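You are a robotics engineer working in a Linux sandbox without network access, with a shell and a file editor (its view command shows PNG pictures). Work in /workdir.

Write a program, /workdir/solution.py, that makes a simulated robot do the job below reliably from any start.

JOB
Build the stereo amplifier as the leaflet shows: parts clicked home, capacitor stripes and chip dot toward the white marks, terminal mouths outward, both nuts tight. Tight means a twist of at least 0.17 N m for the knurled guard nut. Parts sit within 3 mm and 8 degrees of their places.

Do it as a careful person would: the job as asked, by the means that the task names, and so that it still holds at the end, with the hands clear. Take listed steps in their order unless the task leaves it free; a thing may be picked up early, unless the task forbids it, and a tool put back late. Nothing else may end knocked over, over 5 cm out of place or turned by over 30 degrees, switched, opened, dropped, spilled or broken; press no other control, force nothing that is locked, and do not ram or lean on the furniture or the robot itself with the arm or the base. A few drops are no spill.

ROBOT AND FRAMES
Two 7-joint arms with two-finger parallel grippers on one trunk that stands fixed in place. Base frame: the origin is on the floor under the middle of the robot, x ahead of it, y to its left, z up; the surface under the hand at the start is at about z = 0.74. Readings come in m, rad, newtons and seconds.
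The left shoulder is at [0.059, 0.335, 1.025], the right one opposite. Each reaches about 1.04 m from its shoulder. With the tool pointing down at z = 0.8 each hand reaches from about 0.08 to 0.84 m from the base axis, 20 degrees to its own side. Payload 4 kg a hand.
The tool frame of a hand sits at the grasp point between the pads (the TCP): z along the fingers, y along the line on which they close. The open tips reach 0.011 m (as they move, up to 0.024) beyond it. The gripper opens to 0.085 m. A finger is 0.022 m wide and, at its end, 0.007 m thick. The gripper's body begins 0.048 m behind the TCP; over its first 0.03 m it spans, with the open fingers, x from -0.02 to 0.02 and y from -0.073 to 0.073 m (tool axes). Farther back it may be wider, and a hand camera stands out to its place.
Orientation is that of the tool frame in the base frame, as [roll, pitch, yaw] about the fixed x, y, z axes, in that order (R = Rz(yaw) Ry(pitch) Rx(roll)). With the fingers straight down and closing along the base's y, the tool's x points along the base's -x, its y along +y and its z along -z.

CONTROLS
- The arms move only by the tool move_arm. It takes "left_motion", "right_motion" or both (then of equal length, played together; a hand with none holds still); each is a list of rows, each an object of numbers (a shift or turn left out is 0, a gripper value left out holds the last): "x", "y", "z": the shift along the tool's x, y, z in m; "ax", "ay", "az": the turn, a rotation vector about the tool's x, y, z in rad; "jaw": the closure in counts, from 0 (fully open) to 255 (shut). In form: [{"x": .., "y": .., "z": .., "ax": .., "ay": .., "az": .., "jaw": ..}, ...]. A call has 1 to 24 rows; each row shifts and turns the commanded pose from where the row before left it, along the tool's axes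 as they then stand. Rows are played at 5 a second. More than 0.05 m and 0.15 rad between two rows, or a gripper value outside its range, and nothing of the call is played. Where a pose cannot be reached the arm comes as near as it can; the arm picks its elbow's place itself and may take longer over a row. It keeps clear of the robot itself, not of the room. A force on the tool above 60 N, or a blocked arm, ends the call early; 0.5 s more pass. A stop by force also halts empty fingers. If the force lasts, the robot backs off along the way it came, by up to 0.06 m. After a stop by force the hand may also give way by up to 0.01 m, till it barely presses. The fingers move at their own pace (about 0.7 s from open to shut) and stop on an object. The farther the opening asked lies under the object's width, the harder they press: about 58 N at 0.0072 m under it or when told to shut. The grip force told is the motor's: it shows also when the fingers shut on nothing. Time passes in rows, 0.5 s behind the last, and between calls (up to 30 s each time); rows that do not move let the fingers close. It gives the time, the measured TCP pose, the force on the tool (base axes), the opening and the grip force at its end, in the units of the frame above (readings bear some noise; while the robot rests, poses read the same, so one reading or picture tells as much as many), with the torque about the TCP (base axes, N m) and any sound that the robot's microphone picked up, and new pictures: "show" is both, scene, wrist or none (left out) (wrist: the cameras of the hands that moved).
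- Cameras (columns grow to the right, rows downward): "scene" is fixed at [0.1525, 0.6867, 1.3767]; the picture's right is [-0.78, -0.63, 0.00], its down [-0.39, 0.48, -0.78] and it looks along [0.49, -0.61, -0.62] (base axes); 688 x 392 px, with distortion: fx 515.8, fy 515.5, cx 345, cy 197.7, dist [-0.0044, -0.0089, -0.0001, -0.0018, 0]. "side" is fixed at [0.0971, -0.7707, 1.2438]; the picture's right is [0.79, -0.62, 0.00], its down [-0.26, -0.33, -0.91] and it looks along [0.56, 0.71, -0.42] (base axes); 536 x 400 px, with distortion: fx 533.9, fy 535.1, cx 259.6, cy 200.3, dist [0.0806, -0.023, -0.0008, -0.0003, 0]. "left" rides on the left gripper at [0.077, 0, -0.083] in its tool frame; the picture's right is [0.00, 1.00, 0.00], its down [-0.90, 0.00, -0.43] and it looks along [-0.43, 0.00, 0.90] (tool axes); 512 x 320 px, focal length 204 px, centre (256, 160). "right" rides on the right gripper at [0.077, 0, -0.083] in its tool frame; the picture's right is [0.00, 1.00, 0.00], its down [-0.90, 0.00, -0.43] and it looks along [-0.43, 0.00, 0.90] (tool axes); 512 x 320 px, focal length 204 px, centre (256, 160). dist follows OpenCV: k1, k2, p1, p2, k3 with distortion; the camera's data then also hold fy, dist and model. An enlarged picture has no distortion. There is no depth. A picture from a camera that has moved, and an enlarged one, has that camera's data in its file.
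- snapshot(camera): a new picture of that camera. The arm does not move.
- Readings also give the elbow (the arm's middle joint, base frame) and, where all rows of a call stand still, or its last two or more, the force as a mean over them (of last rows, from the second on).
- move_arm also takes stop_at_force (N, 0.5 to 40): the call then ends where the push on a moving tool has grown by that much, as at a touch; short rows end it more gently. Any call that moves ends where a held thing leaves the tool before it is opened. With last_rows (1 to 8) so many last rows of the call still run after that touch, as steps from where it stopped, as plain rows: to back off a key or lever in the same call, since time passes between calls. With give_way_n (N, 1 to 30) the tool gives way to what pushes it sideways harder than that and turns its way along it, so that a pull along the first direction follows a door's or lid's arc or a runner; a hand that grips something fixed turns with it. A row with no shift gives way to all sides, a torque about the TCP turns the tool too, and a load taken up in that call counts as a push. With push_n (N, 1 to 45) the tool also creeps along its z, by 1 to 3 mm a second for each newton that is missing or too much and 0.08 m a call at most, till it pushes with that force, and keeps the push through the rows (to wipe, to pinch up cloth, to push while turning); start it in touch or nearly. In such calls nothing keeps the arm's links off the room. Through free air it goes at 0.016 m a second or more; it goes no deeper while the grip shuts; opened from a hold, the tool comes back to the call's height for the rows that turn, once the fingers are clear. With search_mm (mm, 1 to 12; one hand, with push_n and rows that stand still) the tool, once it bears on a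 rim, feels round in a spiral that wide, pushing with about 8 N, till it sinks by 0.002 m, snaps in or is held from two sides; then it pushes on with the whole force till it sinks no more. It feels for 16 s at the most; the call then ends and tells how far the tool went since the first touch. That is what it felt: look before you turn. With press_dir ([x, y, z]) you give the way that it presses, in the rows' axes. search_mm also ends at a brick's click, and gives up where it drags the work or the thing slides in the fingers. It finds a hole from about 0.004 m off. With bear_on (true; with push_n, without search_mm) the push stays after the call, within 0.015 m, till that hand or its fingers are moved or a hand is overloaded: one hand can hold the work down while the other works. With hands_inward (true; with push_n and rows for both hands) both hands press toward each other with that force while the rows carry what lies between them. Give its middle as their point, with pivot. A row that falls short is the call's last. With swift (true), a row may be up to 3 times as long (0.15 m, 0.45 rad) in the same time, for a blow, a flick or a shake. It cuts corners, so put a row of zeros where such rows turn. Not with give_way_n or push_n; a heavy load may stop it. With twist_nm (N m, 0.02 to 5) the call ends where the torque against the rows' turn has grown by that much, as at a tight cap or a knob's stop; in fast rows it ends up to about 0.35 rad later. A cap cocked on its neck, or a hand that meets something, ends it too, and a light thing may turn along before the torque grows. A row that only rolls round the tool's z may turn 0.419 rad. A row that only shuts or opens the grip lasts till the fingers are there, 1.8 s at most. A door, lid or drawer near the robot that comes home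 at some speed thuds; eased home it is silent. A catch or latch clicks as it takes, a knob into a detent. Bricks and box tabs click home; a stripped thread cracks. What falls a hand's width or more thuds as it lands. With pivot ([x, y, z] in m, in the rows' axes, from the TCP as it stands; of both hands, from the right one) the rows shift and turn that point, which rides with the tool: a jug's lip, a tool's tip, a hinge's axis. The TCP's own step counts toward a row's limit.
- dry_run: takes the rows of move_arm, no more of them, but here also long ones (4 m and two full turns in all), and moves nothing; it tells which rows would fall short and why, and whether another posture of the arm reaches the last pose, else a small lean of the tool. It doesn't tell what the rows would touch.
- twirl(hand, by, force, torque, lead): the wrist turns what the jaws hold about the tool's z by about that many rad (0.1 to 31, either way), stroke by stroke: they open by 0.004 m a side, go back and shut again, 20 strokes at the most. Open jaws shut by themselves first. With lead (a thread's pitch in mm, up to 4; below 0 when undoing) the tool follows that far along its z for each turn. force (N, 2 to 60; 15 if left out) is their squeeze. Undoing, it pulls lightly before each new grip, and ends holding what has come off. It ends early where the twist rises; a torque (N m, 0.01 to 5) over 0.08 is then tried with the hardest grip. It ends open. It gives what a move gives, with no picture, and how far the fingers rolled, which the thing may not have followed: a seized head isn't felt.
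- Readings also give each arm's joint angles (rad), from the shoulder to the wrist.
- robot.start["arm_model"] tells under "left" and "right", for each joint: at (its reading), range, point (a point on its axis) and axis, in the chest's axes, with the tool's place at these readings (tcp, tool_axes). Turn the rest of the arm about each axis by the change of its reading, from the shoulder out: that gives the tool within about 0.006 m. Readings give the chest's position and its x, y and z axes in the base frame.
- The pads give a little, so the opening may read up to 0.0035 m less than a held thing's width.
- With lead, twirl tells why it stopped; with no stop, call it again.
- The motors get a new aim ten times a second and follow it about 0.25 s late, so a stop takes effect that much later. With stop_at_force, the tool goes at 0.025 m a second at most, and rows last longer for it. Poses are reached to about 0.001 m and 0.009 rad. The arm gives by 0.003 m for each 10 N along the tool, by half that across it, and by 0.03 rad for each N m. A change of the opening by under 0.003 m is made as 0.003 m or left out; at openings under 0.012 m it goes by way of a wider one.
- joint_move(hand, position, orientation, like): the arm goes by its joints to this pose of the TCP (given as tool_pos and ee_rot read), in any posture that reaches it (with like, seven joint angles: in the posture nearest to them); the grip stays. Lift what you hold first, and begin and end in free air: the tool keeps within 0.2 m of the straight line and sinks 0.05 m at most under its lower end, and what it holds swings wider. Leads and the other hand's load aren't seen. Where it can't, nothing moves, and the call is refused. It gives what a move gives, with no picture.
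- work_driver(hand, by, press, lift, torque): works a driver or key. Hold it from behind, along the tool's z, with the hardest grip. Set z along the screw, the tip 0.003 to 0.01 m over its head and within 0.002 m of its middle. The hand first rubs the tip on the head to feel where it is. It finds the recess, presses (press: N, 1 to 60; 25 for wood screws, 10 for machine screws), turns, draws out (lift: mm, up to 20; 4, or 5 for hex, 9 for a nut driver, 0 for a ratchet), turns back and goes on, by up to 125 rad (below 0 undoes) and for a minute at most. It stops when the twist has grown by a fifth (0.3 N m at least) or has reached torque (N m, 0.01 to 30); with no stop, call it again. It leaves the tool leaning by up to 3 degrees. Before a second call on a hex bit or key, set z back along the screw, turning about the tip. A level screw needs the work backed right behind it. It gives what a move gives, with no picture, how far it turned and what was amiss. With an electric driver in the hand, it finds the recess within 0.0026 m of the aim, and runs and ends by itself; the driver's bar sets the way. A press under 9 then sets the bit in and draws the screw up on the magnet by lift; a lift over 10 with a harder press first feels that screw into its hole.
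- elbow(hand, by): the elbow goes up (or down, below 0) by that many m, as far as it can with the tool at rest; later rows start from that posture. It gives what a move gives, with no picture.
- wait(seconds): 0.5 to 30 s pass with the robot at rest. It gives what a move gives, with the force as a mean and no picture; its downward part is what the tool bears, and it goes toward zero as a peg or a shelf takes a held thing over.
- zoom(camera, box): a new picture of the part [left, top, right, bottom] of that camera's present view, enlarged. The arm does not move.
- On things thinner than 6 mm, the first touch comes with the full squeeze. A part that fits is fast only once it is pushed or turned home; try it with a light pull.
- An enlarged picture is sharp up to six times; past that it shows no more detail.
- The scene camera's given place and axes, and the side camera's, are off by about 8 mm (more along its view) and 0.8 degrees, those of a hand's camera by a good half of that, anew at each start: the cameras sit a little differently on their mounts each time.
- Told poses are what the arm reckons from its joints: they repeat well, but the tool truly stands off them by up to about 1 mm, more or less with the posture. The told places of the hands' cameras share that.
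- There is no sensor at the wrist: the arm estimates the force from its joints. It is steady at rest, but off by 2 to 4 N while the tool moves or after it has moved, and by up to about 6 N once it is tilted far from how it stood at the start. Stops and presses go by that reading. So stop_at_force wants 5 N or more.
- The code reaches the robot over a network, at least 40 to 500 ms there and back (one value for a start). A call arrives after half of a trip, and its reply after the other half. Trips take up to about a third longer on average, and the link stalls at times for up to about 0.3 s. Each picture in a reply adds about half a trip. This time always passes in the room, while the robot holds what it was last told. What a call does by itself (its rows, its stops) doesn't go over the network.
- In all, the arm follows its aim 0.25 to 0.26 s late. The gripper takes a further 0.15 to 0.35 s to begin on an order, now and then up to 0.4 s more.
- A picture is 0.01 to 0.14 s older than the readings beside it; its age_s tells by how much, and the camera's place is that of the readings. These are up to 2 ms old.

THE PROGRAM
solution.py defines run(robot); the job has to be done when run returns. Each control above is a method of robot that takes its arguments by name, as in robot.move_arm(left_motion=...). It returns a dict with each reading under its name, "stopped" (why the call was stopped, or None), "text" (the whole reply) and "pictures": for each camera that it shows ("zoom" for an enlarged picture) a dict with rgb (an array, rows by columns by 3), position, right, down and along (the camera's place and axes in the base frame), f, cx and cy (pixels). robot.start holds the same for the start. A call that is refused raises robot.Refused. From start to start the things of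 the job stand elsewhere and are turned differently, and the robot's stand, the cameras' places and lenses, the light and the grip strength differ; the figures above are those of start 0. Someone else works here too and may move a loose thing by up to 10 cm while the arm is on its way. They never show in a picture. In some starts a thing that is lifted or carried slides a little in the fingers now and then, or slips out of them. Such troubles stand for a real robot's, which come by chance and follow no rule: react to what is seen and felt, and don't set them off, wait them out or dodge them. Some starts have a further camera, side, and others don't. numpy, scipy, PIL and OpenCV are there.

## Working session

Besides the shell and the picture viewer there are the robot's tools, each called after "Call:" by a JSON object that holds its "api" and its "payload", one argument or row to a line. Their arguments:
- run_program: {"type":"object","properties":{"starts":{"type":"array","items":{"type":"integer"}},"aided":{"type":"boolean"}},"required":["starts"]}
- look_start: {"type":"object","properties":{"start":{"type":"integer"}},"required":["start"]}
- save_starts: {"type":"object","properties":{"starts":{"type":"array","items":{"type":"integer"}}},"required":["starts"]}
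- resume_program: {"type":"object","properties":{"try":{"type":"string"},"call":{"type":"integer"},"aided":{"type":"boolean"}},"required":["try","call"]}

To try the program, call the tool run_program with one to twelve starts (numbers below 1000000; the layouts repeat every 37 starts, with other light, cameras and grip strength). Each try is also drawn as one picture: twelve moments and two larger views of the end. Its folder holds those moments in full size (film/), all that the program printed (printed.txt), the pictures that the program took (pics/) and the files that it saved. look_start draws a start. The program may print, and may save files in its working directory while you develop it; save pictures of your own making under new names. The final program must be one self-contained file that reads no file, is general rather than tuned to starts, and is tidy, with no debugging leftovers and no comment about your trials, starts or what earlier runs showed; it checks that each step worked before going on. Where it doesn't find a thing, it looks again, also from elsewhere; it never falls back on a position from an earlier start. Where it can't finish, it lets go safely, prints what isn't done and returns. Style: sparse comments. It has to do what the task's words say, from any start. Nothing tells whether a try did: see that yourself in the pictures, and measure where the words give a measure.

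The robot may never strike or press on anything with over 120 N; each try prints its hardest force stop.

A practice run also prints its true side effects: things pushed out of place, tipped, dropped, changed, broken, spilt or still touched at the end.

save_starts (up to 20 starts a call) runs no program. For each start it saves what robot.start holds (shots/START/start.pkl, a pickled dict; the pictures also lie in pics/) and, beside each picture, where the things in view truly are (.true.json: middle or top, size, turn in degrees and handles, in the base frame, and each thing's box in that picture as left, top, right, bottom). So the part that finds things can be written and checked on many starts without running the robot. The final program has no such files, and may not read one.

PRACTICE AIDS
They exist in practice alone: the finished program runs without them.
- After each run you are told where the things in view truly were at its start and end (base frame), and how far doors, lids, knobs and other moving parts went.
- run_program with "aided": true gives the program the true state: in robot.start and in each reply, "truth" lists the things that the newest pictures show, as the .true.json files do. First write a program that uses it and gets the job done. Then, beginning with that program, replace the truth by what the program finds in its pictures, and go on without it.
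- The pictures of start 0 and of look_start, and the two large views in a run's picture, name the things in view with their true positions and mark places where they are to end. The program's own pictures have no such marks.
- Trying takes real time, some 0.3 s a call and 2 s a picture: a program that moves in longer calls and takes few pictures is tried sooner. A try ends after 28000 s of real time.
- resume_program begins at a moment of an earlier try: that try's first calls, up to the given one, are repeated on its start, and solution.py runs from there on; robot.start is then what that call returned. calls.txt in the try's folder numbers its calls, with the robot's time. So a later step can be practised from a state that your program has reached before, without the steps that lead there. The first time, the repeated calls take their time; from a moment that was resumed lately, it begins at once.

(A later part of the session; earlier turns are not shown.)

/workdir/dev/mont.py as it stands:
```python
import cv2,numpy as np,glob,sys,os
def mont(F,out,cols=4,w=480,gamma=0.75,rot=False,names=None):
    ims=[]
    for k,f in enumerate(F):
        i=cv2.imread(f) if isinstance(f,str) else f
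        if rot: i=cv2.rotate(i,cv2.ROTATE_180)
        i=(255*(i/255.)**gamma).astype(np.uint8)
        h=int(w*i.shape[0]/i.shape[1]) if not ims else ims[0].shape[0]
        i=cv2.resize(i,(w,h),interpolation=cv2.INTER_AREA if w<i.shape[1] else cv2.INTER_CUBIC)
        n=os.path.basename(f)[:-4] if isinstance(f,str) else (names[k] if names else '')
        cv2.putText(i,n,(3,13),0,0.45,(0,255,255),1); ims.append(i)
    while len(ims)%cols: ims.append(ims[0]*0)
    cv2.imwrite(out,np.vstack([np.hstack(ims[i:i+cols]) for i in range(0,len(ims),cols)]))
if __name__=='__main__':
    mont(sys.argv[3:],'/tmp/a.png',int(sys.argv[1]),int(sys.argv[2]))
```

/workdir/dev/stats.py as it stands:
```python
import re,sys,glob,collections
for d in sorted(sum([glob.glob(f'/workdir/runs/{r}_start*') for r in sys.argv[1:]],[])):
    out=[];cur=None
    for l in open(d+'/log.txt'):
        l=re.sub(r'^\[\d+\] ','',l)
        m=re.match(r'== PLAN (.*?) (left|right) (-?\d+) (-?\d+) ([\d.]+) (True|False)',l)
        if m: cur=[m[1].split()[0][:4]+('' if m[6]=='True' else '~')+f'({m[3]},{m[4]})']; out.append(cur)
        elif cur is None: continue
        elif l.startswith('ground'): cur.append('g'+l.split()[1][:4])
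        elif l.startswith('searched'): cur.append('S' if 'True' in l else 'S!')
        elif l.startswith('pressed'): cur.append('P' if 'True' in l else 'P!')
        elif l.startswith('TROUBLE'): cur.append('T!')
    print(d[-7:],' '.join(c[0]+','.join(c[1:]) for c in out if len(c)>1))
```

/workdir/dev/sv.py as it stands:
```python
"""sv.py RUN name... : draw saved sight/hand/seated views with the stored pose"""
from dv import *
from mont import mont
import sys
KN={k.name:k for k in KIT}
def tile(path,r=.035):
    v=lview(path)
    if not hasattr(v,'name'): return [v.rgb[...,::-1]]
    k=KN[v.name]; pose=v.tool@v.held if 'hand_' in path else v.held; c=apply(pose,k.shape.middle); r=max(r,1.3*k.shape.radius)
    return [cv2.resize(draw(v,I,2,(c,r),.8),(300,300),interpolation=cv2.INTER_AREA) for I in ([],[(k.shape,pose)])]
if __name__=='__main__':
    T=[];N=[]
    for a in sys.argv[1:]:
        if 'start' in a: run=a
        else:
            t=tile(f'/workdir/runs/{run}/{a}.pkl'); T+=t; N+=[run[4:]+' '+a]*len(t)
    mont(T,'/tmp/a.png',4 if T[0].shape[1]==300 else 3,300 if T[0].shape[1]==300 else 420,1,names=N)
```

Call:
{"api": "run_program", "payload": {
  "starts": [102,110,153,109,74,75,76,77,78,80,81,82]
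}}

```text
start 102: the program ran to its end; ended at 1905 s after 1113 calls; force stops 0; side effects: none; picture: runs/027_start102/film.png
truly, at the start (base frame, m): amplifier chassis middle [0.571, 0.05, 0.787], turned -90.0 degrees; spacer sleeve middle [0.723, -0.348, 0.761], turned 71.0 degrees; spacer sleeve middle [0.356, -0.08, 0.761], turned -24.0 degrees; heat sink middle [0.622, 0.496, 0.751], turned -163.0 degrees; guard plate middle [0.706, 0.05, 0.762], turned -90.0 degrees; amplifier chip middle [0.639, 0.282, 0.754], turned 4.0 degrees; relay middle [0.619, 0.378, 0.756], turned -1.0 degrees; blade fuse middle [0.527, 0.323, 0.751], turned -41.0 degrees; smoothing capacitor middle [0.724, 0.275, 0.759], turned 143.0 degrees; output choke middle [0.43, 0.12, 0.747], turned -100.0 degrees; terminal block middle [0.399, -0.104, 0.747], turned 95.0 degrees; small tone knob middle [0.375, -0.343, 0.748], turned 107.0 degrees; knurled guard nut middle [0.362, -0.159, 0.746], turned -99.0 degrees; smoothing capacitor middle [0.597, 0.264, 0.759], turned 40.0 degrees; output choke middle [0.543, 0.367, 0.755], turned 89.0 degrees; terminal block middle [0.719, -0.12, 0.755], turned -172.0 degrees
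truly, at the end (base frame, m): amplifier chassis middle [0.571, 0.05, 0.787], turned -90.0 degrees; spacer sleeve middle [0.62, -0.093, 0.789], turned -145.0 degrees; spacer sleeve middle [0.619, 0.101, 0.789], turned 106.0 degrees; heat sink middle [0.619, 0.005, 0.794], turned -91.0 degrees; guard plate middle [0.619, 0.005, 0.812], turned -90.0 degrees; amplifier chip middle [0.619, 0.004, 0.777], turned -90.0 degrees; relay middle [0.571, 0.005, 0.778], turned 90.0 degrees; blade fuse middle [0.571, 0.089, 0.778], turned 90.0 degrees; smoothing capacitor middle [0.619, -0.057, 0.787], turned -90.0 degrees; output choke middle [0.571, 0.047, 0.777], turned 90.0 degrees; terminal block middle [0.521, -0.085, 0.779], turned -90.0 degrees; small tone knob middle [0.521, 0.029, 0.783], turned 11.0 degrees; knurled guard nut middle [0.619, -0.093, 0.821], turned 7.0 degrees; smoothing capacitor middle [0.619, 0.065, 0.787], turned -90.0 degrees; output choke middle [0.571, -0.037, 0.777], turned -90.0 degrees; terminal block middle [0.571, -0.085, 0.779], turned -90.0 degrees
doubts []

start 110: the program ran to its end; ended at 2102 s after 1126 calls; force stops 0; side effects: none; picture: runs/027_start110/film.png
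truly, at the start (base frame, m): amplifier chassis middle [0.621, -0.1, 0.787], turned -90.0 degrees; spacer sleeve middle [0.519, -0.521, 0.761], turned 98.0 degrees; spacer sleeve middle [0.68, -0.332, 0.769], turned 53.0 degrees; heat sink middle [0.85, 0.242, 0.751], turned -60.0 degrees; guard plate middle [0.756, -0.1, 0.762], turned -90.0 degrees; amplifier chip middle [0.807, 0.164, 0.75], turned 135.0 degrees; relay middle [0.669, 0.119, 0.756], turned -117.0 degrees; blade fuse middle [0.488, 0.078, 0.743], turned -159.0 degrees; smoothing capacitor middle [0.739, 0.314, 0.751], turned -91.0 degrees; output choke middle [0.528, 0.117, 0.755], turned -115.0 degrees; terminal block middle [0.79, -0.42, 0.755], turned -22.0 degrees; small tone knob middle [0.433, -0.244, 0.748], turned 89.0 degrees; knurled guard nut middle [0.671, -0.286, 0.754], turned -25.0 degrees; smoothing capacitor middle [0.719, 0.179, 0.759], turned -162.0 degrees; output choke middle [0.733, 0.094, 0.755], turned -67.0 degrees; terminal block middle [0.569, -0.396, 0.755], turned 138.0 degrees
truly, at the end (base frame, m): amplifier chassis middle [0.621, -0.1, 0.787], turned -89.0 degrees; spacer sleeve middle [0.67, -0.243, 0.789], turned 66.0 degrees; spacer sleeve middle [0.669, -0.049, 0.789], turned 151.0 degrees; heat sink middle [0.669, -0.146, 0.794], turned -89.0 degrees; guard plate middle [0.669, -0.147, 0.812], turned -90.0 degrees; amplifier chip middle [0.669, -0.146, 0.776], turned -89.0 degrees; relay middle [0.621, -0.145, 0.778], turned -89.0 degrees; blade fuse middle [0.62, -0.062, 0.778], turned -90.0 degrees; smoothing capacitor middle [0.67, -0.207, 0.787], turned -89.0 degrees; output choke middle [0.621, -0.103, 0.777], turned 91.0 degrees; terminal block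 middle [0.572, -0.236, 0.779], turned -89.0 degrees; small tone knob middle [0.571, -0.122, 0.783], turned -107.0 degrees; knurled guard nut middle [0.668, -0.049, 0.821], turned 142.0 degrees; smoothing capacitor middle [0.668, -0.085, 0.787], turned -89.0 degrees; output choke middle [0.622, -0.187, 0.777], turned 1.0 degrees; terminal block middle [0.622, -0.235, 0.779], turned -91.0 degrees
doubts []

start 153: the program ran to its end; ended at 1856 s after 1023 calls; force stops 0; side effects: none; picture: runs/027_start153/film.png
truly, at the start (base frame, m): amplifier chassis middle [0.571, 0.15, 0.787], turned -90.0 degrees; spacer sleeve middle [0.356, -0.075, 0.761], turned 143.0 degrees; spacer sleeve middle [0.602, -0.242, 0.761], turned 104.0 degrees; heat sink middle [0.43, 0.58, 0.751], turned 50.0 degrees; guard plate middle [0.706, 0.15, 0.762], turned -90.0 degrees; amplifier chip middle [0.456, 0.108, 0.748], turned 121.0 degrees; relay middle [0.722, 0.511, 0.756], turned -81.0 degrees; blade fuse middle [0.638, 0.461, 0.751], turned -36.0 degrees; smoothing capacitor middle [0.654, 0.37, 0.759], turned -149.0 degrees; output choke middle [0.642, 0.555, 0.747], turned 116.0 degrees; terminal block middle [0.432, 0.01, 0.747], turned -58.0 degrees; small tone knob middle [0.722, -0.132, 0.756], turned -99.0 degrees; knurled guard nut middle [0.639, -0.341, 0.746], turned 14.0 degrees; smoothing capacitor middle [0.593, 0.534, 0.755], turned 124.0 degrees; output choke middle [0.506, 0.392, 0.755], turned -163.0 degrees; terminal block middle [0.605, -0.297, 0.747], turned 59.0 degrees
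truly, at the end (base frame, m): amplifier chassis middle [0.571, 0.15, 0.787], turned -90.0 degrees; spacer sleeve middle [0.619, 0.202, 0.789], turned -19.0 degrees; spacer sleeve middle [0.62, 0.007, 0.789], turned -145.0 degrees; heat sink middle [0.62, 0.105, 0.794], turned 90.0 degrees; guard plate middle [0.62, 0.104, 0.812], turned -90.0 degrees; amplifier chip middle [0.619, 0.105, 0.776], turned -90.0 degrees; relay middle [0.571, 0.105, 0.778], turned 90.0 degrees; blade fuse middle [0.571, 0.19, 0.778], turned 90.0 degrees; smoothing capacitor middle [0.619, 0.165, 0.787], turned -90.0 degrees; output choke middle [0.572, 0.063, 0.777], turned 0.0 degrees; terminal block middle [0.572, 0.015, 0.779], turned -91.0 degrees; small tone knob middle [0.521, 0.129, 0.783], turned 14.0 degrees; knurled guard nut middle [0.62, 0.007, 0.821], turned 96.0 degrees; smoothing capacitor middle [0.62, 0.043, 0.787], turned -91.0 degrees; output choke middle [0.571, 0.147, 0.777], turned 90.0 degrees; terminal block middle [0.522, 0.015, 0.779], turned -90.0 degrees
doubts []

start 109: the program ran to its end; ended at 1843 s after 1048 calls; force stops 1, the hardest at 72 N; side effects: none; picture: runs/027_start109/film.png
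truly, at the start (base frame, m): amplifier chassis middle [0.571, 0.05, 0.787], turned -90.0 degrees; spacer sleeve middle [0.636, -0.222, 0.769], turned -169.0 degrees; spacer sleeve middle [0.439, -0.067, 0.761], turned -148.0 degrees; heat sink middle [0.494, 0.478, 0.751], turned 97.0 degrees; guard plate middle [0.706, 0.05, 0.762], turned -90.0 degrees; amplifier chip middle [0.56, 0.334, 0.754], turned 177.0 degrees; relay middle [0.561, 0.375, 0.756], turned -152.0 degrees; blade fuse middle [0.459, 0.007, 0.743], turned 37.0 degrees; smoothing capacitor middle [0.758, 0.363, 0.755], turned 34.0 degrees; output choke middle [0.492, 0.248, 0.755], turned 85.0 degrees; terminal block middle [0.669, -0.276, 0.755], turned -65.0 degrees; small tone knob middle [0.491, -0.359, 0.748], turned 72.0 degrees; knurled guard nut middle [0.729, -0.225, 0.754], turned -101.0 degrees; smoothing capacitor middle [0.459, 0.206, 0.755], turned 151.0 degrees; output choke middle [0.638, 0.3, 0.755], turned 20.0 degrees; terminal block middle [0.572, -0.296, 0.755], turned 120.0 degrees
truly, at the end (base frame, m): amplifier chassis middle [0.571, 0.05, 0.787], turned -90.0 degrees; spacer sleeve middle [0.618, -0.093, 0.789], turned -68.0 degrees; spacer sleeve middle [0.619, 0.101, 0.789], turned 11.0 degrees; heat sink middle [0.618, 0.003, 0.794], turned -90.0 degrees; guard plate middle [0.618, 0.004, 0.812], turned -90.0 degrees; amplifier chip middle [0.619, 0.004, 0.777], turned -90.0 degrees; relay middle [0.571, 0.005, 0.778], turned -91.0 degrees; blade fuse middle [0.571, 0.089, 0.778], turned 90.0 degrees; smoothing capacitor middle [0.618, -0.057, 0.787], turned -90.0 degrees; output choke middle [0.571, 0.047, 0.777], turned -90.0 degrees; terminal block middle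 [0.57, -0.085, 0.779], turned -90.0 degrees; small tone knob middle [0.521, 0.029, 0.783], turned -134.0 degrees; knurled guard nut middle [0.618, -0.093, 0.821], turned 63.0 degrees; smoothing capacitor middle [0.619, 0.065, 0.787], turned -90.0 degrees; output choke middle [0.571, -0.037, 0.777], turned -180.0 degrees; terminal block middle [0.52, -0.085, 0.779], turned -90.0 degrees
doubts []

start 74: the program ran to its end; ended at 1997 s after 1131 calls; force stops 0; side effects: none; picture: runs/027_start74/film.png
truly, at the start (base frame, m): amplifier chassis middle [0.571, -0.05, 0.787], turned -90.0 degrees; spacer sleeve middle [0.623, -0.454, 0.761], turned -113.0 degrees; spacer sleeve middle [0.536, -0.399, 0.769], turned 8.0 degrees; heat sink middle [0.57, 0.399, 0.751], turned 2.0 degrees; guard plate middle [0.706, -0.05, 0.762], turned -90.0 degrees; amplifier chip middle [0.726, 0.138, 0.754], turned 82.0 degrees; relay middle [0.634, 0.314, 0.756], turned -11.0 degrees; blade fuse middle [0.59, 0.217, 0.751], turned 55.0 degrees; smoothing capacitor middle [0.724, 0.378, 0.751], turned -146.0 degrees; output choke middle [0.427, 0.015, 0.747], turned 133.0 degrees; terminal block middle [0.711, -0.378, 0.755], turned -114.0 degrees; small tone knob middle [0.441, -0.196, 0.748], turned -104.0 degrees; knurled guard nut middle [0.485, -0.338, 0.754], turned 131.0 degrees; smoothing capacitor middle [0.483, 0.374, 0.751], turned 8.0 degrees; output choke middle [0.42, 0.243, 0.747], turned -55.0 degrees; terminal block middle [0.525, -0.316, 0.755], turned 99.0 degrees
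truly, at the end (base frame, m): amplifier chassis middle [0.569, -0.051, 0.787], turned -91.0 degrees; spacer sleeve middle [0.616, -0.194, 0.789], turned 11.0 degrees; spacer sleeve middle [0.618, 0.0, 0.789], turned 55.0 degrees; heat sink middle [0.617, -0.097, 0.794], turned -91.0 degrees; guard plate middle [0.616, -0.097, 0.812], turned -91.0 degrees; amplifier chip middle [0.617, -0.097, 0.777], turned -91.0 degrees; relay middle [0.569, -0.096, 0.778], turned -91.0 degrees; blade fuse middle [0.57, -0.011, 0.778], turned 89.0 degrees; smoothing capacitor middle [0.618, -0.036, 0.787], turned -90.0 degrees; output choke middle [0.569, -0.054, 0.777], turned -90.0 degrees; terminal block middle [0.518, -0.185, 0.779], turned -90.0 degrees; small tone knob middle [0.52, -0.021, 0.783], turned 40.0 degrees; knurled guard nut middle [0.616, -0.194, 0.821], turned -145.0 degrees; smoothing capacitor middle [0.616, -0.158, 0.787], turned -91.0 degrees; output choke middle [0.568, -0.138, 0.777], turned -90.0 degrees; terminal block middle [0.568, -0.186, 0.779], turned -91.0 degrees
doubts []

start 75: the program ran to its end; ended at 1943 s after 1029 calls; force stops 0; side effects: none; picture: runs/027_start75/film.png
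truly, at the start (base frame, m): amplifier chassis middle [0.571, 0.1, 0.787], turned -90.0 degrees; spacer sleeve middle [0.555, -0.109, 0.769], turned 170.0 degrees; spacer sleeve middle [0.65, -0.179, 0.769], turned 150.0 degrees; heat sink middle [0.831, 0.466, 0.751], turned -180.0 degrees; guard plate middle [0.706, 0.1, 0.762], turned -90.0 degrees; amplifier chip middle [0.758, 0.37, 0.746], turned 120.0 degrees; relay middle [0.827, 0.339, 0.748], turned 30.0 degrees; blade fuse middle [0.468, 0.357, 0.747], turned -53.0 degrees; smoothing capacitor middle [0.655, 0.534, 0.751], turned 12.0 degrees; output choke middle [0.504, 0.515, 0.747], turned -143.0 degrees; terminal block middle [0.739, -0.24, 0.755], turned -36.0 degrees; small tone knob middle [0.482, -0.339, 0.748], turned -1.0 degrees; knurled guard nut middle [0.733, -0.342, 0.746], turned 104.0 degrees; smoothing capacitor middle [0.517, 0.385, 0.759], turned -152.0 degrees; output choke middle [0.721, 0.312, 0.755], turned -149.0 degrees; terminal block middle [0.381, -0.049, 0.747], turned 131.0 degrees
truly, at the end (base frame, m): amplifier chassis middle [0.571, 0.1, 0.787], turned -90.0 degrees; spacer sleeve middle [0.619, 0.151, 0.789], turned -68.0 degrees; spacer sleeve middle [0.62, -0.043, 0.789], turned -64.0 degrees; heat sink middle [0.619, 0.055, 0.794], turned 90.0 degrees; guard plate middle [0.62, 0.054, 0.812], turned 90.0 degrees; amplifier chip middle [0.619, 0.054, 0.777], turned -90.0 degrees; relay middle [0.571, 0.055, 0.778], turned 90.0 degrees; blade fuse middle [0.571, 0.139, 0.778], turned 90.0 degrees; smoothing capacitor middle [0.619, -0.007, 0.787], turned -90.0 degrees; output choke middle [0.571, 0.013, 0.777], turned 90.0 degrees; terminal block middle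 [0.521, -0.035, 0.779], turned -89.0 degrees; small tone knob middle [0.521, 0.079, 0.783], turned 12.0 degrees; knurled guard nut middle [0.619, -0.043, 0.821], turned 41.0 degrees; smoothing capacitor middle [0.619, 0.115, 0.787], turned -90.0 degrees; output choke middle [0.571, 0.097, 0.777], turned 0.0 degrees; terminal block middle [0.571, -0.035, 0.779], turned -90.0 degrees
doubts []

start 76: the program ran to its end; ended at 1885 s after 1101 calls; force stops 0; side effects: none; picture: runs/027_start76/film.png
truly, at the start (base frame, m): amplifier chassis middle [0.571, -0.05, 0.787], turned -90.0 degrees; spacer sleeve middle [0.417, -0.457, 0.761], turned -38.0 degrees; spacer sleeve middle [0.575, -0.264, 0.769], turned 65.0 degrees; heat sink middle [0.507, 0.308, 0.759], turned 134.0 degrees; guard plate middle [0.706, -0.05, 0.762], turned -90.0 degrees; amplifier chip middle [0.441, -0.161, 0.746], turned -42.0 degrees; relay middle [0.615, 0.382, 0.748], turned 108.0 degrees; blade fuse middle [0.471, 0.164, 0.746], turned -94.0 degrees; smoothing capacitor middle [0.536, 0.384, 0.751], turned -5.0 degrees; output choke middle [0.725, 0.173, 0.755], turned -161.0 degrees; terminal block middle [0.772, -0.341, 0.747], turned -8.0 degrees; small tone knob middle [0.711, -0.22, 0.756], turned -77.0 degrees; knurled guard nut middle [0.628, -0.388, 0.754], turned -105.0 degrees; smoothing capacitor middle [0.835, 0.272, 0.751], turned -141.0 degrees; output choke middle [0.586, 0.344, 0.748], turned -96.0 degrees; terminal block middle [0.607, -0.474, 0.747], turned -13.0 degrees
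truly, at the end (base frame, m): amplifier chassis middle [0.571, -0.05, 0.787], turned -90.0 degrees; spacer sleeve middle [0.618, -0.193, 0.789], turned -11.0 degrees; spacer sleeve middle [0.619, 0.001, 0.789], turned 104.0 degrees; heat sink middle [0.618, -0.097, 0.794], turned 90.0 degrees; guard plate middle [0.619, -0.097, 0.812], turned -90.0 degrees; amplifier chip middle [0.619, -0.096, 0.777], turned -90.0 degrees; relay middle [0.571, -0.095, 0.778], turned -90.0 degrees; blade fuse middle [0.571, -0.012, 0.778], turned 90.0 degrees; smoothing capacitor middle [0.619, -0.157, 0.787], turned -91.0 degrees; output choke middle [0.571, -0.053, 0.777], turned -90.0 degrees; terminal block middle [0.571, -0.185, 0.779], turned -90.0 degrees; small tone knob middle [0.521, -0.021, 0.783], turned 55.0 degrees; knurled guard nut middle [0.619, -0.193, 0.821], turned 174.0 degrees; smoothing capacitor middle [0.619, -0.035, 0.787], turned -90.0 degrees; output choke middle [0.571, -0.137, 0.777], turned -90.0 degrees; small tone knob middle [0.521, -0.071, 0.783], turned 157.0 degrees
doubts []

start 77: the program ran to its end; ended at 2334 s after 1223 calls; force stops 0; side effects: none; picture: runs/027_start77/film.png
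truly, at the start (base frame, m): amplifier chassis middle [0.571, 0.15, 0.787], turned -90.0 degrees; spacer sleeve middle [0.531, -0.275, 0.761], turned -121.0 degrees; spacer sleeve middle [0.681, -0.013, 0.769], turned 143.0 degrees; heat sink middle [0.623, 0.575, 0.751], turned 3.0 degrees; guard plate middle [0.706, 0.15, 0.762], turned -90.0 degrees; amplifier chip middle [0.556, 0.504, 0.754], turned -163.0 degrees; relay middle [0.566, 0.409, 0.756], turned 170.0 degrees; blade fuse middle [0.397, 0.364, 0.743], turned -15.0 degrees; smoothing capacitor middle [0.469, 0.351, 0.757], turned 147.0 degrees; output choke middle [0.67, 0.343, 0.755], turned -70.0 degrees; terminal block middle [0.711, -0.142, 0.755], turned 150.0 degrees; small tone knob middle [0.414, -0.203, 0.748], turned 4.0 degrees; knurled guard nut middle [0.665, -0.138, 0.754], turned -72.0 degrees; smoothing capacitor middle [0.72, 0.483, 0.759], turned 151.0 degrees; output choke middle [0.688, 0.585, 0.747], turned 153.0 degrees; terminal block middle [0.806, -0.097, 0.747], turned 44.0 degrees
truly, at the end (base frame, m): amplifier chassis middle [0.57, 0.15, 0.787], turned -91.0 degrees; spacer sleeve middle [0.616, 0.006, 0.789], turned 24.0 degrees; spacer sleeve middle [0.619, 0.2, 0.789], turned 53.0 degrees; heat sink middle [0.618, 0.102, 0.794], turned -91.0 degrees; guard plate middle [0.617, 0.102, 0.812], turned 89.0 degrees; amplifier chip middle [0.617, 0.103, 0.777], turned -91.0 degrees; relay middle [0.569, 0.105, 0.778], turned -90.0 degrees; blade fuse middle [0.57, 0.188, 0.778], turned 90.0 degrees; smoothing capacitor middle [0.618, 0.164, 0.787], turned -91.0 degrees; output choke middle [0.57, 0.147, 0.777], turned -91.0 degrees; terminal block middle [0.568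, 0.015, 0.779], turned -91.0 degrees; small tone knob middle [0.52, 0.179, 0.783], turned 27.0 degrees; knurled guard nut middle [0.616, 0.006, 0.821], turned -168.0 degrees; smoothing capacitor middle [0.617, 0.042, 0.787], turned -91.0 degrees; output choke middle [0.569, 0.063, 0.777], turned -1.0 degrees; terminal block middle [0.518, 0.015, 0.779], turned -90.0 degrees
doubts []

start 78: the program ran to its end; ended at 2161 s after 1104 calls; force stops 0; side effects: none; picture: runs/027_start78/film.png
truly, at the start (base frame, m): amplifier chassis middle [0.621, -0.05, 0.787], turned -90.0 degrees; spacer sleeve middle [0.528, -0.308, 0.769], turned -142.0 degrees; spacer sleeve middle [0.664, -0.371, 0.769], turned 128.0 degrees; heat sink middle [0.367, 0.105, 0.751], turned -43.0 degrees; guard plate middle [0.756, -0.05, 0.762], turned -90.0 degrees; amplifier chip middle [0.843, 0.256, 0.746], turned -60.0 degrees; relay middle [0.791, 0.186, 0.756], turned 20.0 degrees; blade fuse middle [0.753, 0.377, 0.743], turned -173.0 degrees; smoothing capacitor middle [0.672, 0.388, 0.751], turned -94.0 degrees; output choke middle [0.527, 0.299, 0.755], turned 134.0 degrees; terminal block middle [0.774, -0.433, 0.751], turned -90.0 degrees; small tone knob middle [0.628, -0.395, 0.756], turned 39.0 degrees; knurled guard nut middle [0.69, -0.431, 0.75], turned 12.0 degrees; smoothing capacitor middle [0.581, 0.401, 0.751], turned -170.0 degrees; output choke middle [0.473, 0.302, 0.747], turned 26.0 degrees; terminal block middle [0.756, -0.366, 0.755], turned 165.0 degrees
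truly, at the end (base frame, m): amplifier chassis middle [0.618, -0.051, 0.787], turned -91.0 degrees; spacer sleeve middle [0.668, -0.002, 0.789], turned 131.0 degrees; spacer sleeve middle [0.663, -0.195, 0.789], turned -116.0 degrees; heat sink middle [0.665, -0.098, 0.794], turned -91.0 degrees; guard plate middle [0.665, -0.099, 0.812], turned -91.0 degrees; amplifier chip middle [0.665, -0.099, 0.777], turned -91.0 degrees; relay middle [0.617, -0.096, 0.778], turned -91.0 degrees; blade fuse middle [0.619, -0.013, 0.778], turned 89.0 degrees; smoothing capacitor middle [0.666, -0.038, 0.787], turned -91.0 degrees; output choke middle [0.618, -0.054, 0.777], turned -2.0 degrees; terminal block middle [0.565, -0.185, 0.779], turned -91.0 degrees; small tone knob middle [0.568, -0.071, 0.783], turned 20.0 degrees; knurled guard nut middle [0.663, -0.195, 0.821], turned 146.0 degrees; smoothing capacitor middle [0.664, -0.159, 0.787], turned -91.0 degrees; output choke middle [0.616, -0.138, 0.777], turned 178.0 degrees; terminal block middle [0.615, -0.186, 0.779], turned -92.0 degrees
doubts []

start 80: the program ran to its end; ended at 3113 s after 1898 calls; force stops 0; side effects: none; picture: runs/027_start80/film.png
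truly, at the start (base frame, m): amplifier chassis middle [0.621, 0.1, 0.787], turned -90.0 degrees; spacer sleeve middle [0.606, -0.124, 0.769], turned -54.0 degrees; spacer sleeve middle [0.507, -0.015, 0.761], turned -33.0 degrees; heat sink middle [0.473, 0.519, 0.751], turned 173.0 degrees; guard plate middle [0.756, 0.1, 0.762], turned -90.0 degrees; amplifier chip middle [0.617, 0.35, 0.754], turned -130.0 degrees; relay middle [0.922, 0.378, 0.748], turned 155.0 degrees; blade fuse middle [0.528, 0.318, 0.751], turned -6.0 degrees; smoothing capacitor middle [0.507, 0.253, 0.751], turned 0.0 degrees; output choke middle [0.683, 0.343, 0.755], turned 164.0 degrees; terminal block middle [0.664, -0.088, 0.755], turned -169.0 degrees; small tone knob middle [0.487, 0.045, 0.748], turned -42.0 degrees; knurled guard nut middle [0.652, -0.278, 0.75], turned -66.0 degrees; smoothing capacitor middle [0.674, 0.393, 0.759], turned -112.0 degrees; output choke middle [0.608, 0.518, 0.747], turned 11.0 degrees; terminal block middle [0.702, -0.326, 0.747], turned -54.0 degrees
truly, at the end (base frame, m): amplifier chassis middle [0.621, 0.1, 0.787], turned -90.0 degrees; spacer sleeve middle [0.669, -0.043, 0.789], turned -6.0 degrees; spacer sleeve middle [0.669, 0.151, 0.789], turned 107.0 degrees; heat sink middle [0.668, 0.053, 0.794], turned -90.0 degrees; guard plate middle [0.669, 0.054, 0.812], turned -90.0 degrees; amplifier chip middle [0.669, 0.054, 0.776], turned -90.0 degrees; relay middle [0.621, 0.055, 0.778], turned 90.0 degrees; blade fuse middle [0.621, 0.139, 0.779], turned 90.0 degrees; smoothing capacitor middle [0.669, 0.115, 0.787], turned -90.0 degrees; output choke middle [0.621, 0.097, 0.777], turned 90.0 degrees; terminal block middle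 [0.621, -0.035, 0.779], turned -91.0 degrees; small tone knob middle [0.487, 0.045, 0.748], turned -42.0 degrees; knurled guard nut middle [0.669, -0.043, 0.821], turned -76.0 degrees; smoothing capacitor middle [0.669, -0.007, 0.787], turned -89.0 degrees; output choke middle [0.621, 0.013, 0.777], turned 0.0 degrees; terminal block middle [0.571, -0.035, 0.779], turned -90.0 degrees
, line 2339, in build_in
    last = self.next_move(kind, place)
  File "solution.py", line 2293, in next_move
    raise Stuck(f"no {kind.name} is to be found")
<run_path>.Stuck: no nut is to be found

doubts []

start 81: the program ran to its end; ended at 2097 s after 1140 calls; force stops 0; side effects: none; picture: runs/027_start81/film.png
truly, at the start (base frame, m): amplifier chassis middle [0.621, 0.1, 0.787], turned -90.0 degrees; spacer sleeve middle [0.456, -0.061, 0.761], turned -29.0 degrees; spacer sleeve middle [0.49, 0.06, 0.761], turned 166.0 degrees; heat sink middle [0.479, 0.452, 0.751], turned -111.0 degrees; guard plate middle [0.756, 0.1, 0.762], turned -90.0 degrees; amplifier chip middle [0.79, 0.313, 0.754], turned 147.0 degrees; relay middle [0.865, 0.355, 0.748], turned -143.0 degrees; blade fuse middle [0.474, 0.165, 0.743], turned 56.0 degrees; smoothing capacitor middle [0.75, 0.359, 0.759], turned 97.0 degrees; output choke middle [0.83, 0.421, 0.747], turned 59.0 degrees; terminal block middle [0.639, -0.346, 0.747], turned -111.0 degrees; small tone knob middle [0.521, -0.281, 0.748], turned -17.0 degrees; knurled guard nut middle [0.574, -0.326, 0.746], turned 24.0 degrees; smoothing capacitor middle [0.732, 0.55, 0.751], turned -105.0 degrees; output choke middle [0.627, 0.292, 0.755], turned -167.0 degrees; terminal block middle [0.866, -0.148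, 0.747], turned 153.0 degrees
truly, at the end (base frame, m): amplifier chassis middle [0.619, 0.1, 0.787], turned -90.0 degrees; spacer sleeve middle [0.667, -0.044, 0.789], turned 77.0 degrees; spacer sleeve middle [0.668, 0.151, 0.789], turned -67.0 degrees; heat sink middle [0.667, 0.054, 0.794], turned -91.0 degrees; guard plate middle [0.667, 0.053, 0.812], turned -91.0 degrees; amplifier chip middle [0.667, 0.054, 0.777], turned -91.0 degrees; relay middle [0.619, 0.055, 0.778], turned -90.0 degrees; blade fuse middle [0.62, 0.139, 0.778], turned 90.0 degrees; smoothing capacitor middle [0.668, 0.115, 0.787], turned -90.0 degrees; output choke middle [0.619, 0.013, 0.777], turned -1.0 degrees; terminal block middle [0.568, -0.035, 0.779], turned -90.0 degrees; small tone knob middle [0.569, 0.079, 0.783], turned 31.0 degrees; knurled guard nut middle [0.666, -0.043, 0.821], turned 54.0 degrees; smoothing capacitor middle [0.667, -0.007, 0.787], turned -91.0 degrees; output choke middle [0.619, 0.097, 0.777], turned 180.0 degrees; terminal block middle [0.618, -0.035, 0.779], turned -90.0 degrees
doubts []

start 82: the program ran to its end; ended at 2798 s after 1845 calls; force stops 0; side effects: none; picture: runs/027_start82/film.png
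truly, at the start (base frame, m): amplifier chassis middle [0.571, 0.05, 0.787], turned -90.0 degrees; spacer sleeve middle [0.546, -0.356, 0.761], turned -56.0 degrees; spacer sleeve middle [0.39, -0.288, 0.761], turned -36.0 degrees; heat sink middle [0.74, 0.445, 0.751], turned -19.0 degrees; guard plate middle [0.706, 0.05, 0.762], turned -90.0 degrees; amplifier chip middle [0.583, 0.392, 0.754], turned 24.0 degrees; relay middle [0.576, 0.295, 0.756], turned -30.0 degrees; blade fuse middle [0.66, 0.382, 0.751], turned -131.0 degrees; smoothing capacitor middle [0.66, 0.3, 0.759], turned 144.0 degrees; output choke middle [0.508, 0.464, 0.747], turned -160.0 degrees; terminal block middle [0.7, -0.097, 0.755], turned 43.0 degrees; small tone knob middle [0.484, -0.234, 0.756], turned 144.0 degrees; knurled guard nut middle [0.536, -0.177, 0.754], turned 13.0 degrees; smoothing capacitor middle [0.654, 0.459, 0.751], turned 110.0 degrees; output choke middle [0.419, 0.276, 0.747], turned 83.0 degrees; terminal block middle [0.753, -0.094, 0.751], turned 0.0 degrees
truly, at the end (base frame, m): amplifier chassis middle [0.569, 0.051, 0.787], turned -89.0 degrees; spacer sleeve middle [0.616, 0.103, 0.789], turned -143.0 degrees; spacer sleeve middle [0.619, -0.09, 0.789], turned 1.0 degrees; heat sink middle [0.618, 0.006, 0.794], turned -89.0 degrees; guard plate middle [0.617, 0.007, 0.812], turned -89.0 degrees; amplifier chip middle [0.618, 0.006, 0.777], turned -89.0 degrees; relay middle [0.57, 0.006, 0.778], turned 91.0 degrees; blade fuse middle [0.568, 0.09, 0.778], turned -89.0 degrees; smoothing capacitor middle [0.616, 0.067, 0.787], turned -89.0 degrees; output choke middle [0.57, -0.036, 0.777], turned 1.0 degrees; terminal block middle [0.571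, -0.084, 0.779], turned -89.0 degrees; small tone knob middle [0.518, 0.079, 0.783], turned 169.0 degrees; knurled guard nut middle [0.619, -0.091, 0.821], turned 87.0 degrees; smoothing capacitor middle [0.619, -0.055, 0.787], turned -89.0 degrees; output choke middle [0.569, 0.048, 0.777], turned 1.0 degrees; terminal block middle [0.521, -0.085, 0.779], turned -89.0 degrees
doubts []
```

```bash
cd /workdir; python3 dev/stats.py 027 2>&1 | tail -30 | cut -c1-260; n=$(grep -n "CKPT p14" runs/027_start80/log.txt | cut -d: -f1); sed -n "$n,\$p" runs/027_start80/log.txt | grep -v " go \|went\|changed" | head -50 | cut -c1-200
```

```text
tart102 fuse(60,-30)g1.15,P chip(0,0)P term~(10,10)g1.00 term(50,-40)g1.09,P term(-40,50)g0.80 capa~(-30,60)g1.14 capa(60,-30)g1.57,P heat(0,0)S,P! guar(10,10)S,P! guar(0,0)S nut(0,0)S volu(0,0)g0.35 tone(0,0)g0.55 tone(-10,-10)g0.71,P
tart109 rela(0,0)S fuse~(0,0)g1.08,T! fuse~(0,0)g1.22 fuse(60,-30)g0.91,P term(-30,60)S,P term(60,-30)g0.65,P chok(0,0)P capa~(4,0)g0.39 capa(60,-30)g1.43 capa(47,-30)g1.49 nut(0,0)S volu(10,10)g0.75,S,P tone(0,0)g1.08,S tone(0,0)g0.82,S
tart110 rela(20,20)P fuse(-40,50)g0.75,S,P!,T! fuse(-22,0)g-2.3,P chip~(36,50)g0.42 term(-40,50)g0.63,S! term~(-20,-20)g1.00 term(60,-30)g1.02 chok(20,20)T! chok(20,20)S capa(60,-30)g0.29 capa~(-30,60)g1.72 guar(20,20)S,P! nut~(10,10)g1.27 nut(0,0)S volu(0,0)g
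tart153 fuse(50,-40)g0.75,P chip~(-40,50)g-0.2 term(50,-40)g-0.1,P term(60,-30)g0.07 capa~(40,-50)g1.33 capa(55,-20)g0.69 guar(0,0)S nut~(10,10)g0.42 volu(0,0)g0.14,P tone(10,10)g0.15 tone(10,10)g0.11
start74 rela(0,0)P fuse~(0,0)g1.00 fuse(60,-30)g1.43,P term(50,-40)S,P term(50,-40)g0.95 capa(60,-30)g1.51,S slee(0,0)S guar(10,10)S nut(0,0)S nut(0,0)S volu(0,0)g1.09,P tone(0,0)g0.74 tone(-20,-20)g0.80
start75 rela(-30,-30)P fuse~(-18,-20)g-0.2 fuse(60,-30)g1.12,P chip(0,0)g1.55 term(-40,50)g1.02 term~(-10,-10)g1.55 term(50,-40)g-0.0,P capa(60,-30)g3.56 capa(60,-30)g0.75 slee(0,0)S nut(0,0)S volu(10,10)g0.65,S tone(0,0)g0.85,S tone(0,0)g1.30,S
start76 rela(0,0)P fuse~(36,10)g1.28 fuse(50,-40)g1.67,P chip(0,0)P term~(10,10)g1.29 term(50,-40)g1.25 term~(0,0)g1.45 term(60,-30)g1.56 chok(0,0)P capa~(-40,50)g1.05 capa(60,-30)g1.34 volu(0,0)g1.10,P tone(0,0)g1.19 tone(0,0)g1.74
start77 fuse~(10,10)g1.03 fuse(60,-30)g1.33,P chip(0,0)P term~(0,0)g1.55 term(50,-40)g0.82,S,P term~(20,20)g1.49 term(60,-30)g0.96 chok(0,0)P capa~(20,-20)T! capa~(-23,-20)g0.23 capa(60,-30)g1.51 capa~(50,-40)g0.31 guar(0,0)S nut~(10,10)g1.17 volu(0,0)g1.00,P 
start78 fuse(40,-50)g1.53,P chip(-30,-30)P term~(10,10)g0.84 term(50,-40)g0.54,P term~(-13,-20)g0.25 term(60,-30)g0.42,P capa~(-30,60)g1.68 capa(-10,-10)S capa(60,-30)g0.91,S slee(10,10)S guar(-30,-30)g-1.0,S nut(0,0)S nut~(-30,60)g0.80 nut(0,0)S volu(0,0)g0.1
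start80 rela(30,30)P fuse(40,-50)g0.42 term~(0,0)g0.71 term(50,-40)g0.57,S,P term~(0,0)g0.60 term(60,-30)g0.35,S,P capa(60,-30)g0.90 capa(50,-40)S slee(0,0)S nut~(10,10)g0.71,T! nut~(10,10)g0.88 nut(52,0)g0.70,S,T!
start81 fuse(40,-50)g1.17,P! fuse(20,20)P!,T! fuse(40,20)g1.23,P term~(60,-30)g0.09 term(60,-30)g0.45 term(40,-50)g1.39 capa~(-40,50)g0.76 capa~(-40,50)g0.67 heat(0,0)S,P! guar(20,20)S nut~(10,10)g0.39 nut(0,0)S volu(0,0)g0.96,S,P tone(10,10)g0.93,S tone(0,0)g
start82 rela(0,0)T! rela(13,0)P fuse(50,-40)g0.88,T! fuse(-13,20)T! fuse(-16,10)g-1.7,T! fuse(-25,10)g-2.2,P! fuse(20,20)T! fuse(-9,20)P!,T! fuse(-14,10)T! fuse(-9,20)P!,T! fuse(-20,10)T! fuse(37,10)T! fuse(-42,-20)g-3.1,S,P! fuse(-20,-20)S!,P!,T! fuse(40,10)P
[1959] CKPT p14 time 1598.70 cpu 100.82 MB 258
[1960] == PLAN nut right 52 0 4.90 True [  30.4 -331.6  -17.4] [ 48.  -97.   46.8]
[1968] sight sight_020 0.67 24.28 [ 0.1 -0.2  0.1] [-0.1  2.1  1.7]
[1968]   doubles [34.6]
[1973]    feel 3.40 [ 1.1 -1.3  3.8] True
[1974]    feel 3.20 [ 0.  -1.4  8.8] False
[1974] down 1.12 [ 0.4  0.3 -0.4] [ 0.  -1.4  8.8]
[1975] ground 0.70 [ 0.1 -1.4  9. ]
[1980] grip 20.40 21.60 [ 1.  -0.9  0.5] [ 0.1 -0.5 -0. ] 54.80
[1984] hand hand_038 0.13 0.53 15 [-2.6  0.1 -1. ] -0.29 20.40
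[1993] hand hand_039 0.66 0.72 5 [-0.3  0.   0.2] -5.15 20.40
[1993]   doubles [26.5]
[1993] board 0.79 193 [-0.8  0.1  0.9] [-0.  0.  0.] 0.00
[2002]    feel 15.31 [-0.1 -0.8  1.6] True
[2005]    feel 15.31 [ 0.5 -1.1  0.6] True
[2005] touch [-0.3  0.5 11.3] rim 12.20 [ 0.5 -1.1  0.6]
[2029]   push 2 {} [ 47.9 -99.2  80.7] F [-0.  -0.2  1.7] 
[2033]    feel 8.21 [-0.3 -0.5  2.2] True
[2033] searched True [ 0.8 -3.   4.2]
[2033] pushed False [ 0.8 -3.   4.2]
[2038]   push 6 {} [ 47.9 -99.2  80.7] F [ 0.  -0.5  5. ] 
[2167] twirl [  47.1 -102.2   79.6] [ 0.5 -0.1  0.5] 31.30 fingers rolled: 16.755 | strokes: 6
[2266] twirl [  47.7 -100.7   81. ] [ 0.8 -2.2 -1.8] 31.30 fingers rolled: 12.566 | strokes: 5
[2368] twirl [  47.9 -101.5   85.3] [ 0.9 -0.3 -1.4] 0.00 fingers rolled: 8.308 | strokes: 4 | stopped: the grip shut on nothing
[2375] twirl [  48.2 -101.4   85.3] [ 0.5 -0.2 -3. ] 0.00 fingers rolled: 0.0 | strokes: 0 | stopped: the jaws are shut, and hold nothing
[2381] twirl [  48.2 -101.4   85.3] [ 0.6 -0.2 -3.1] 0.00 fingers rolled: 0.0 | strokes: 0 | stopped: the jaws are shut, and hold nothing
[2387] twirl [  48.2 -101.4   85.3] [ 0.5 -0.2 -3. ] 0.00 fingers rolled: 0.0 | strokes: 0 | stopped: the jaws are shut, and hold nothing
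[2393] twirl [  48.1 -101.4   85.3] [ 0.5 -0.2 -3. ] 0.00 fingers rolled: 0.0 | strokes: 0 | stopped: the jaws are shut, and hold nothing
[2393] TROUBLE Gone the nut didn't come off in the hand [  48.1 -101.4   85.3]
[2396] search ['nut'] [ 0.  -0.1  0.1]
[2400] sv [ 0.1 -0.1 -0. ] 0.59 sv_020
[2411] exam [124.8 103.3   6. ] close_041 nut 0.33 -16.54 -16.54
[2417] exam [124.8 103.3   6. ] close_042 nut 0.37 -10.97 -10.97
[2423] exam [128.9 -13.3   6. ] close_043 nut 0.35 -16.77 -16.77
[2428] exam [128.9 -13.3   6. ] close_044 nut 0.40 -7.09 -7.09
[2432] exam [ 107.1 -156.7    6. ] close_045 None 0 -1 []
[2438] exam [ 107.1 -156.7    6. ] close_046 None 0 -1 []
[2442] exam [108.8  84.9   6. ] close_047 nut 0.32 -20.80 -20.80
[2448] exam [108.8  84.9   6. ] close_048 nut 0.34 -12.78 -12.78
[2453] exam [-82.5 -65.1   6. ] close_049 nut 0.00 -480.00 -480.00
[2458] exam [-82.5 -65.1   6. ] close_050 nut 0.37 -196.90 -196.90
[2462] exam [  9.  -86.3   6. ] close_051 nut 0.50 -437.93 -437.93
[2469] exam [  9.  -86.3   6. ] close_052 nut 0.61 -486.43 -486.43
[2472] exam [ 2.9 81.9  6. ] close_053 nut 0.43 -305.78 -305.78
[2478] exam [ 2.9 81.9  6. ] close_054 nut 0.44 -8.35 -8.35
[2482] exam [14.9 -0.2  6. ] close_055 nut 0.48 -585.72 -585.72
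[2489] exam [14.9 -0.2  6. ] close_056 nut 0.41 -474.40 -474.40
[2492] exam [14.9 41.8  6. ] close_057 nut 0.53 -60.03 -60.03
[2498] exam [14.9 41.8  6. ] close_058 nut 0.46 -9.77 -9.77
[2498] search ['nut'] [ 0.  -0.1  0.1]
```

```bash
cd /workdir/dev; python3 sv.py 027_start80 sight_020 hand_038 hand_039 close_051 close_052 sv_020; grep -n "nut" ../runs/027_start80/log.txt | grep "exam" | head -8 | cut -c1-150; grep -n "PLAN nut" -A12 ../runs/027_start80/log.txt | grep -v " go \|went" | head -40 | cut -c1-180
```

```text
112:[157] exam [  32.1 -333.5  -16. ] close_007 nut 0.58 5.86 4.40
115:[176] exam [  32.1 -333.5  -16. ] close_008 nut 0.82 35.96 20.28
186:[297] exam [ 113.9 -168.6  -16. ] close_031 nut 0.86 44.69 22.81
189:[303] exam [ 111.1 -169.7  -14.3] close_032 nut 0.83 39.85 39.85
667:[1465] exam [  80.4 -162.2  -16. ] close_039 nut 0.81 37.16 22.14
670:[1472] exam [  76.2 -161.7  -12.8] close_040 nut 0.81 38.40 38.40
771:[2411] exam [124.8 103.3   6. ] close_041 nut 0.33 -16.54 -16.54
774:[2417] exam [124.8 103.3   6. ] close_042 nut 0.37 -10.97 -10.97
643:[1428] == PLAN nut right 10 10 3.09 False [ 111.8 -168.9  -13.5] [-200. -110.  -28.]
648-[1437] sight sight_017 0.73 27.63 [0.2 0.5 0. ] [-0.   0.1  3.5]
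649-[1437]   doubles [27.8]
650-[1441]    feel 3.21 [ 0.5 -1.7  6.3] False
651-[1441] down 1.64 [-0.6 -0.1 -0.9] [ 0.5 -1.7  6.3]
652-[1443] ground 0.71 [ 0.5 -1.6  6.5]
653-[1448] grip 22.10 21.60 [ 1.  -0.3  0.5] [ 0.1 -0.1 -0. ] 47.30
654-[1452] hand hand_033 0.78 0.78 0 [-0.9  0.1 -0.2] 0.28 22.10
--
671:[1473] == PLAN nut right 10 10 3.09 False [  77.5 -162.1  -13.5] [-200. -110.  -28.]
674-[1480] sight sight_018 0.78 33.87 [-0.6  0.8 -0. ] [ 0. -0. -4.]
675-[1480]   doubles [36.3]
676-[1484]    feel 3.38 [ 0.3 -0.3  3.7] True
677-[1486]    feel 3.38 [-0.9 -0.9  6.9] False
678-[1486] down 1.64 [-0.  -0.3 -0.8] [-0.9 -0.9  6.9]
679-[1488] ground 0.88 [-0.8 -0.9  7.1]
680-[1495] grip 20.40 21.60 [-0.  -0.8  0.6] [ 0.6  0.2 -0. ] 54.00
681-[1499] hand hand_034 0.76 0.80 1 [-2.   0.1  1.1] 0.46 20.40
--
688:[1513] == PLAN nut left 0 0 3.03 True [-199.1 -109.5  -20.4] [48.  97.  46.8]
693-[1521] sight sight_019 0.81 38.29 [-0.7  2.1 -0. ] [-0.   0.   3.8]
694-[1521]   doubles [38.3]
695-[1525]    feel -0.20 [-0.1 -1.4  0. ] False
696-[1525] down 3.28 [-0.   0.3 -0.2] [-0.1 -1.4  0. ]
697-[1530] grip 21.10 21.60 [0.1 0.3 0.2] [-0.1 -0.6  0.9] 54.00
698-[1533] hand hand_036 0.79 0.79 0 [-0.4 -0.1  0. ] 0.22 21.10
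--
714:[1960] == PLAN nut right 52 0 4.90 True [  30.4 -331.6  -17.4] [ 48.  -97.   46.8]
719-[1968] sight sight_020 0.67 24.28 [ 0.1 -0.2  0.1] [-0.1  2.1  1.7]
720-[1968]   doubles [34.6]
721-[1973]    feel 3.40 [ 1.1 -1.3  3.8] True
722-[1974]    feel 3.20 [ 0.  -1.4  8.8] False
723-[1974] down 1.12 [ 0.4  0.3 -0.4] [ 0.  -1.4  8.8]
724-[1975] ground 0.70 [ 0.1 -1.4  9. ]
725-[1980] grip 20.40 21.60 [ 1.  -0.9  0.5] [ 0.1 -0.5 -0. ] 54.80
726-[1984] hand hand_038 0.13 0.53 15 [-2.6  0.1 -1. ] -0.29 20.40
```

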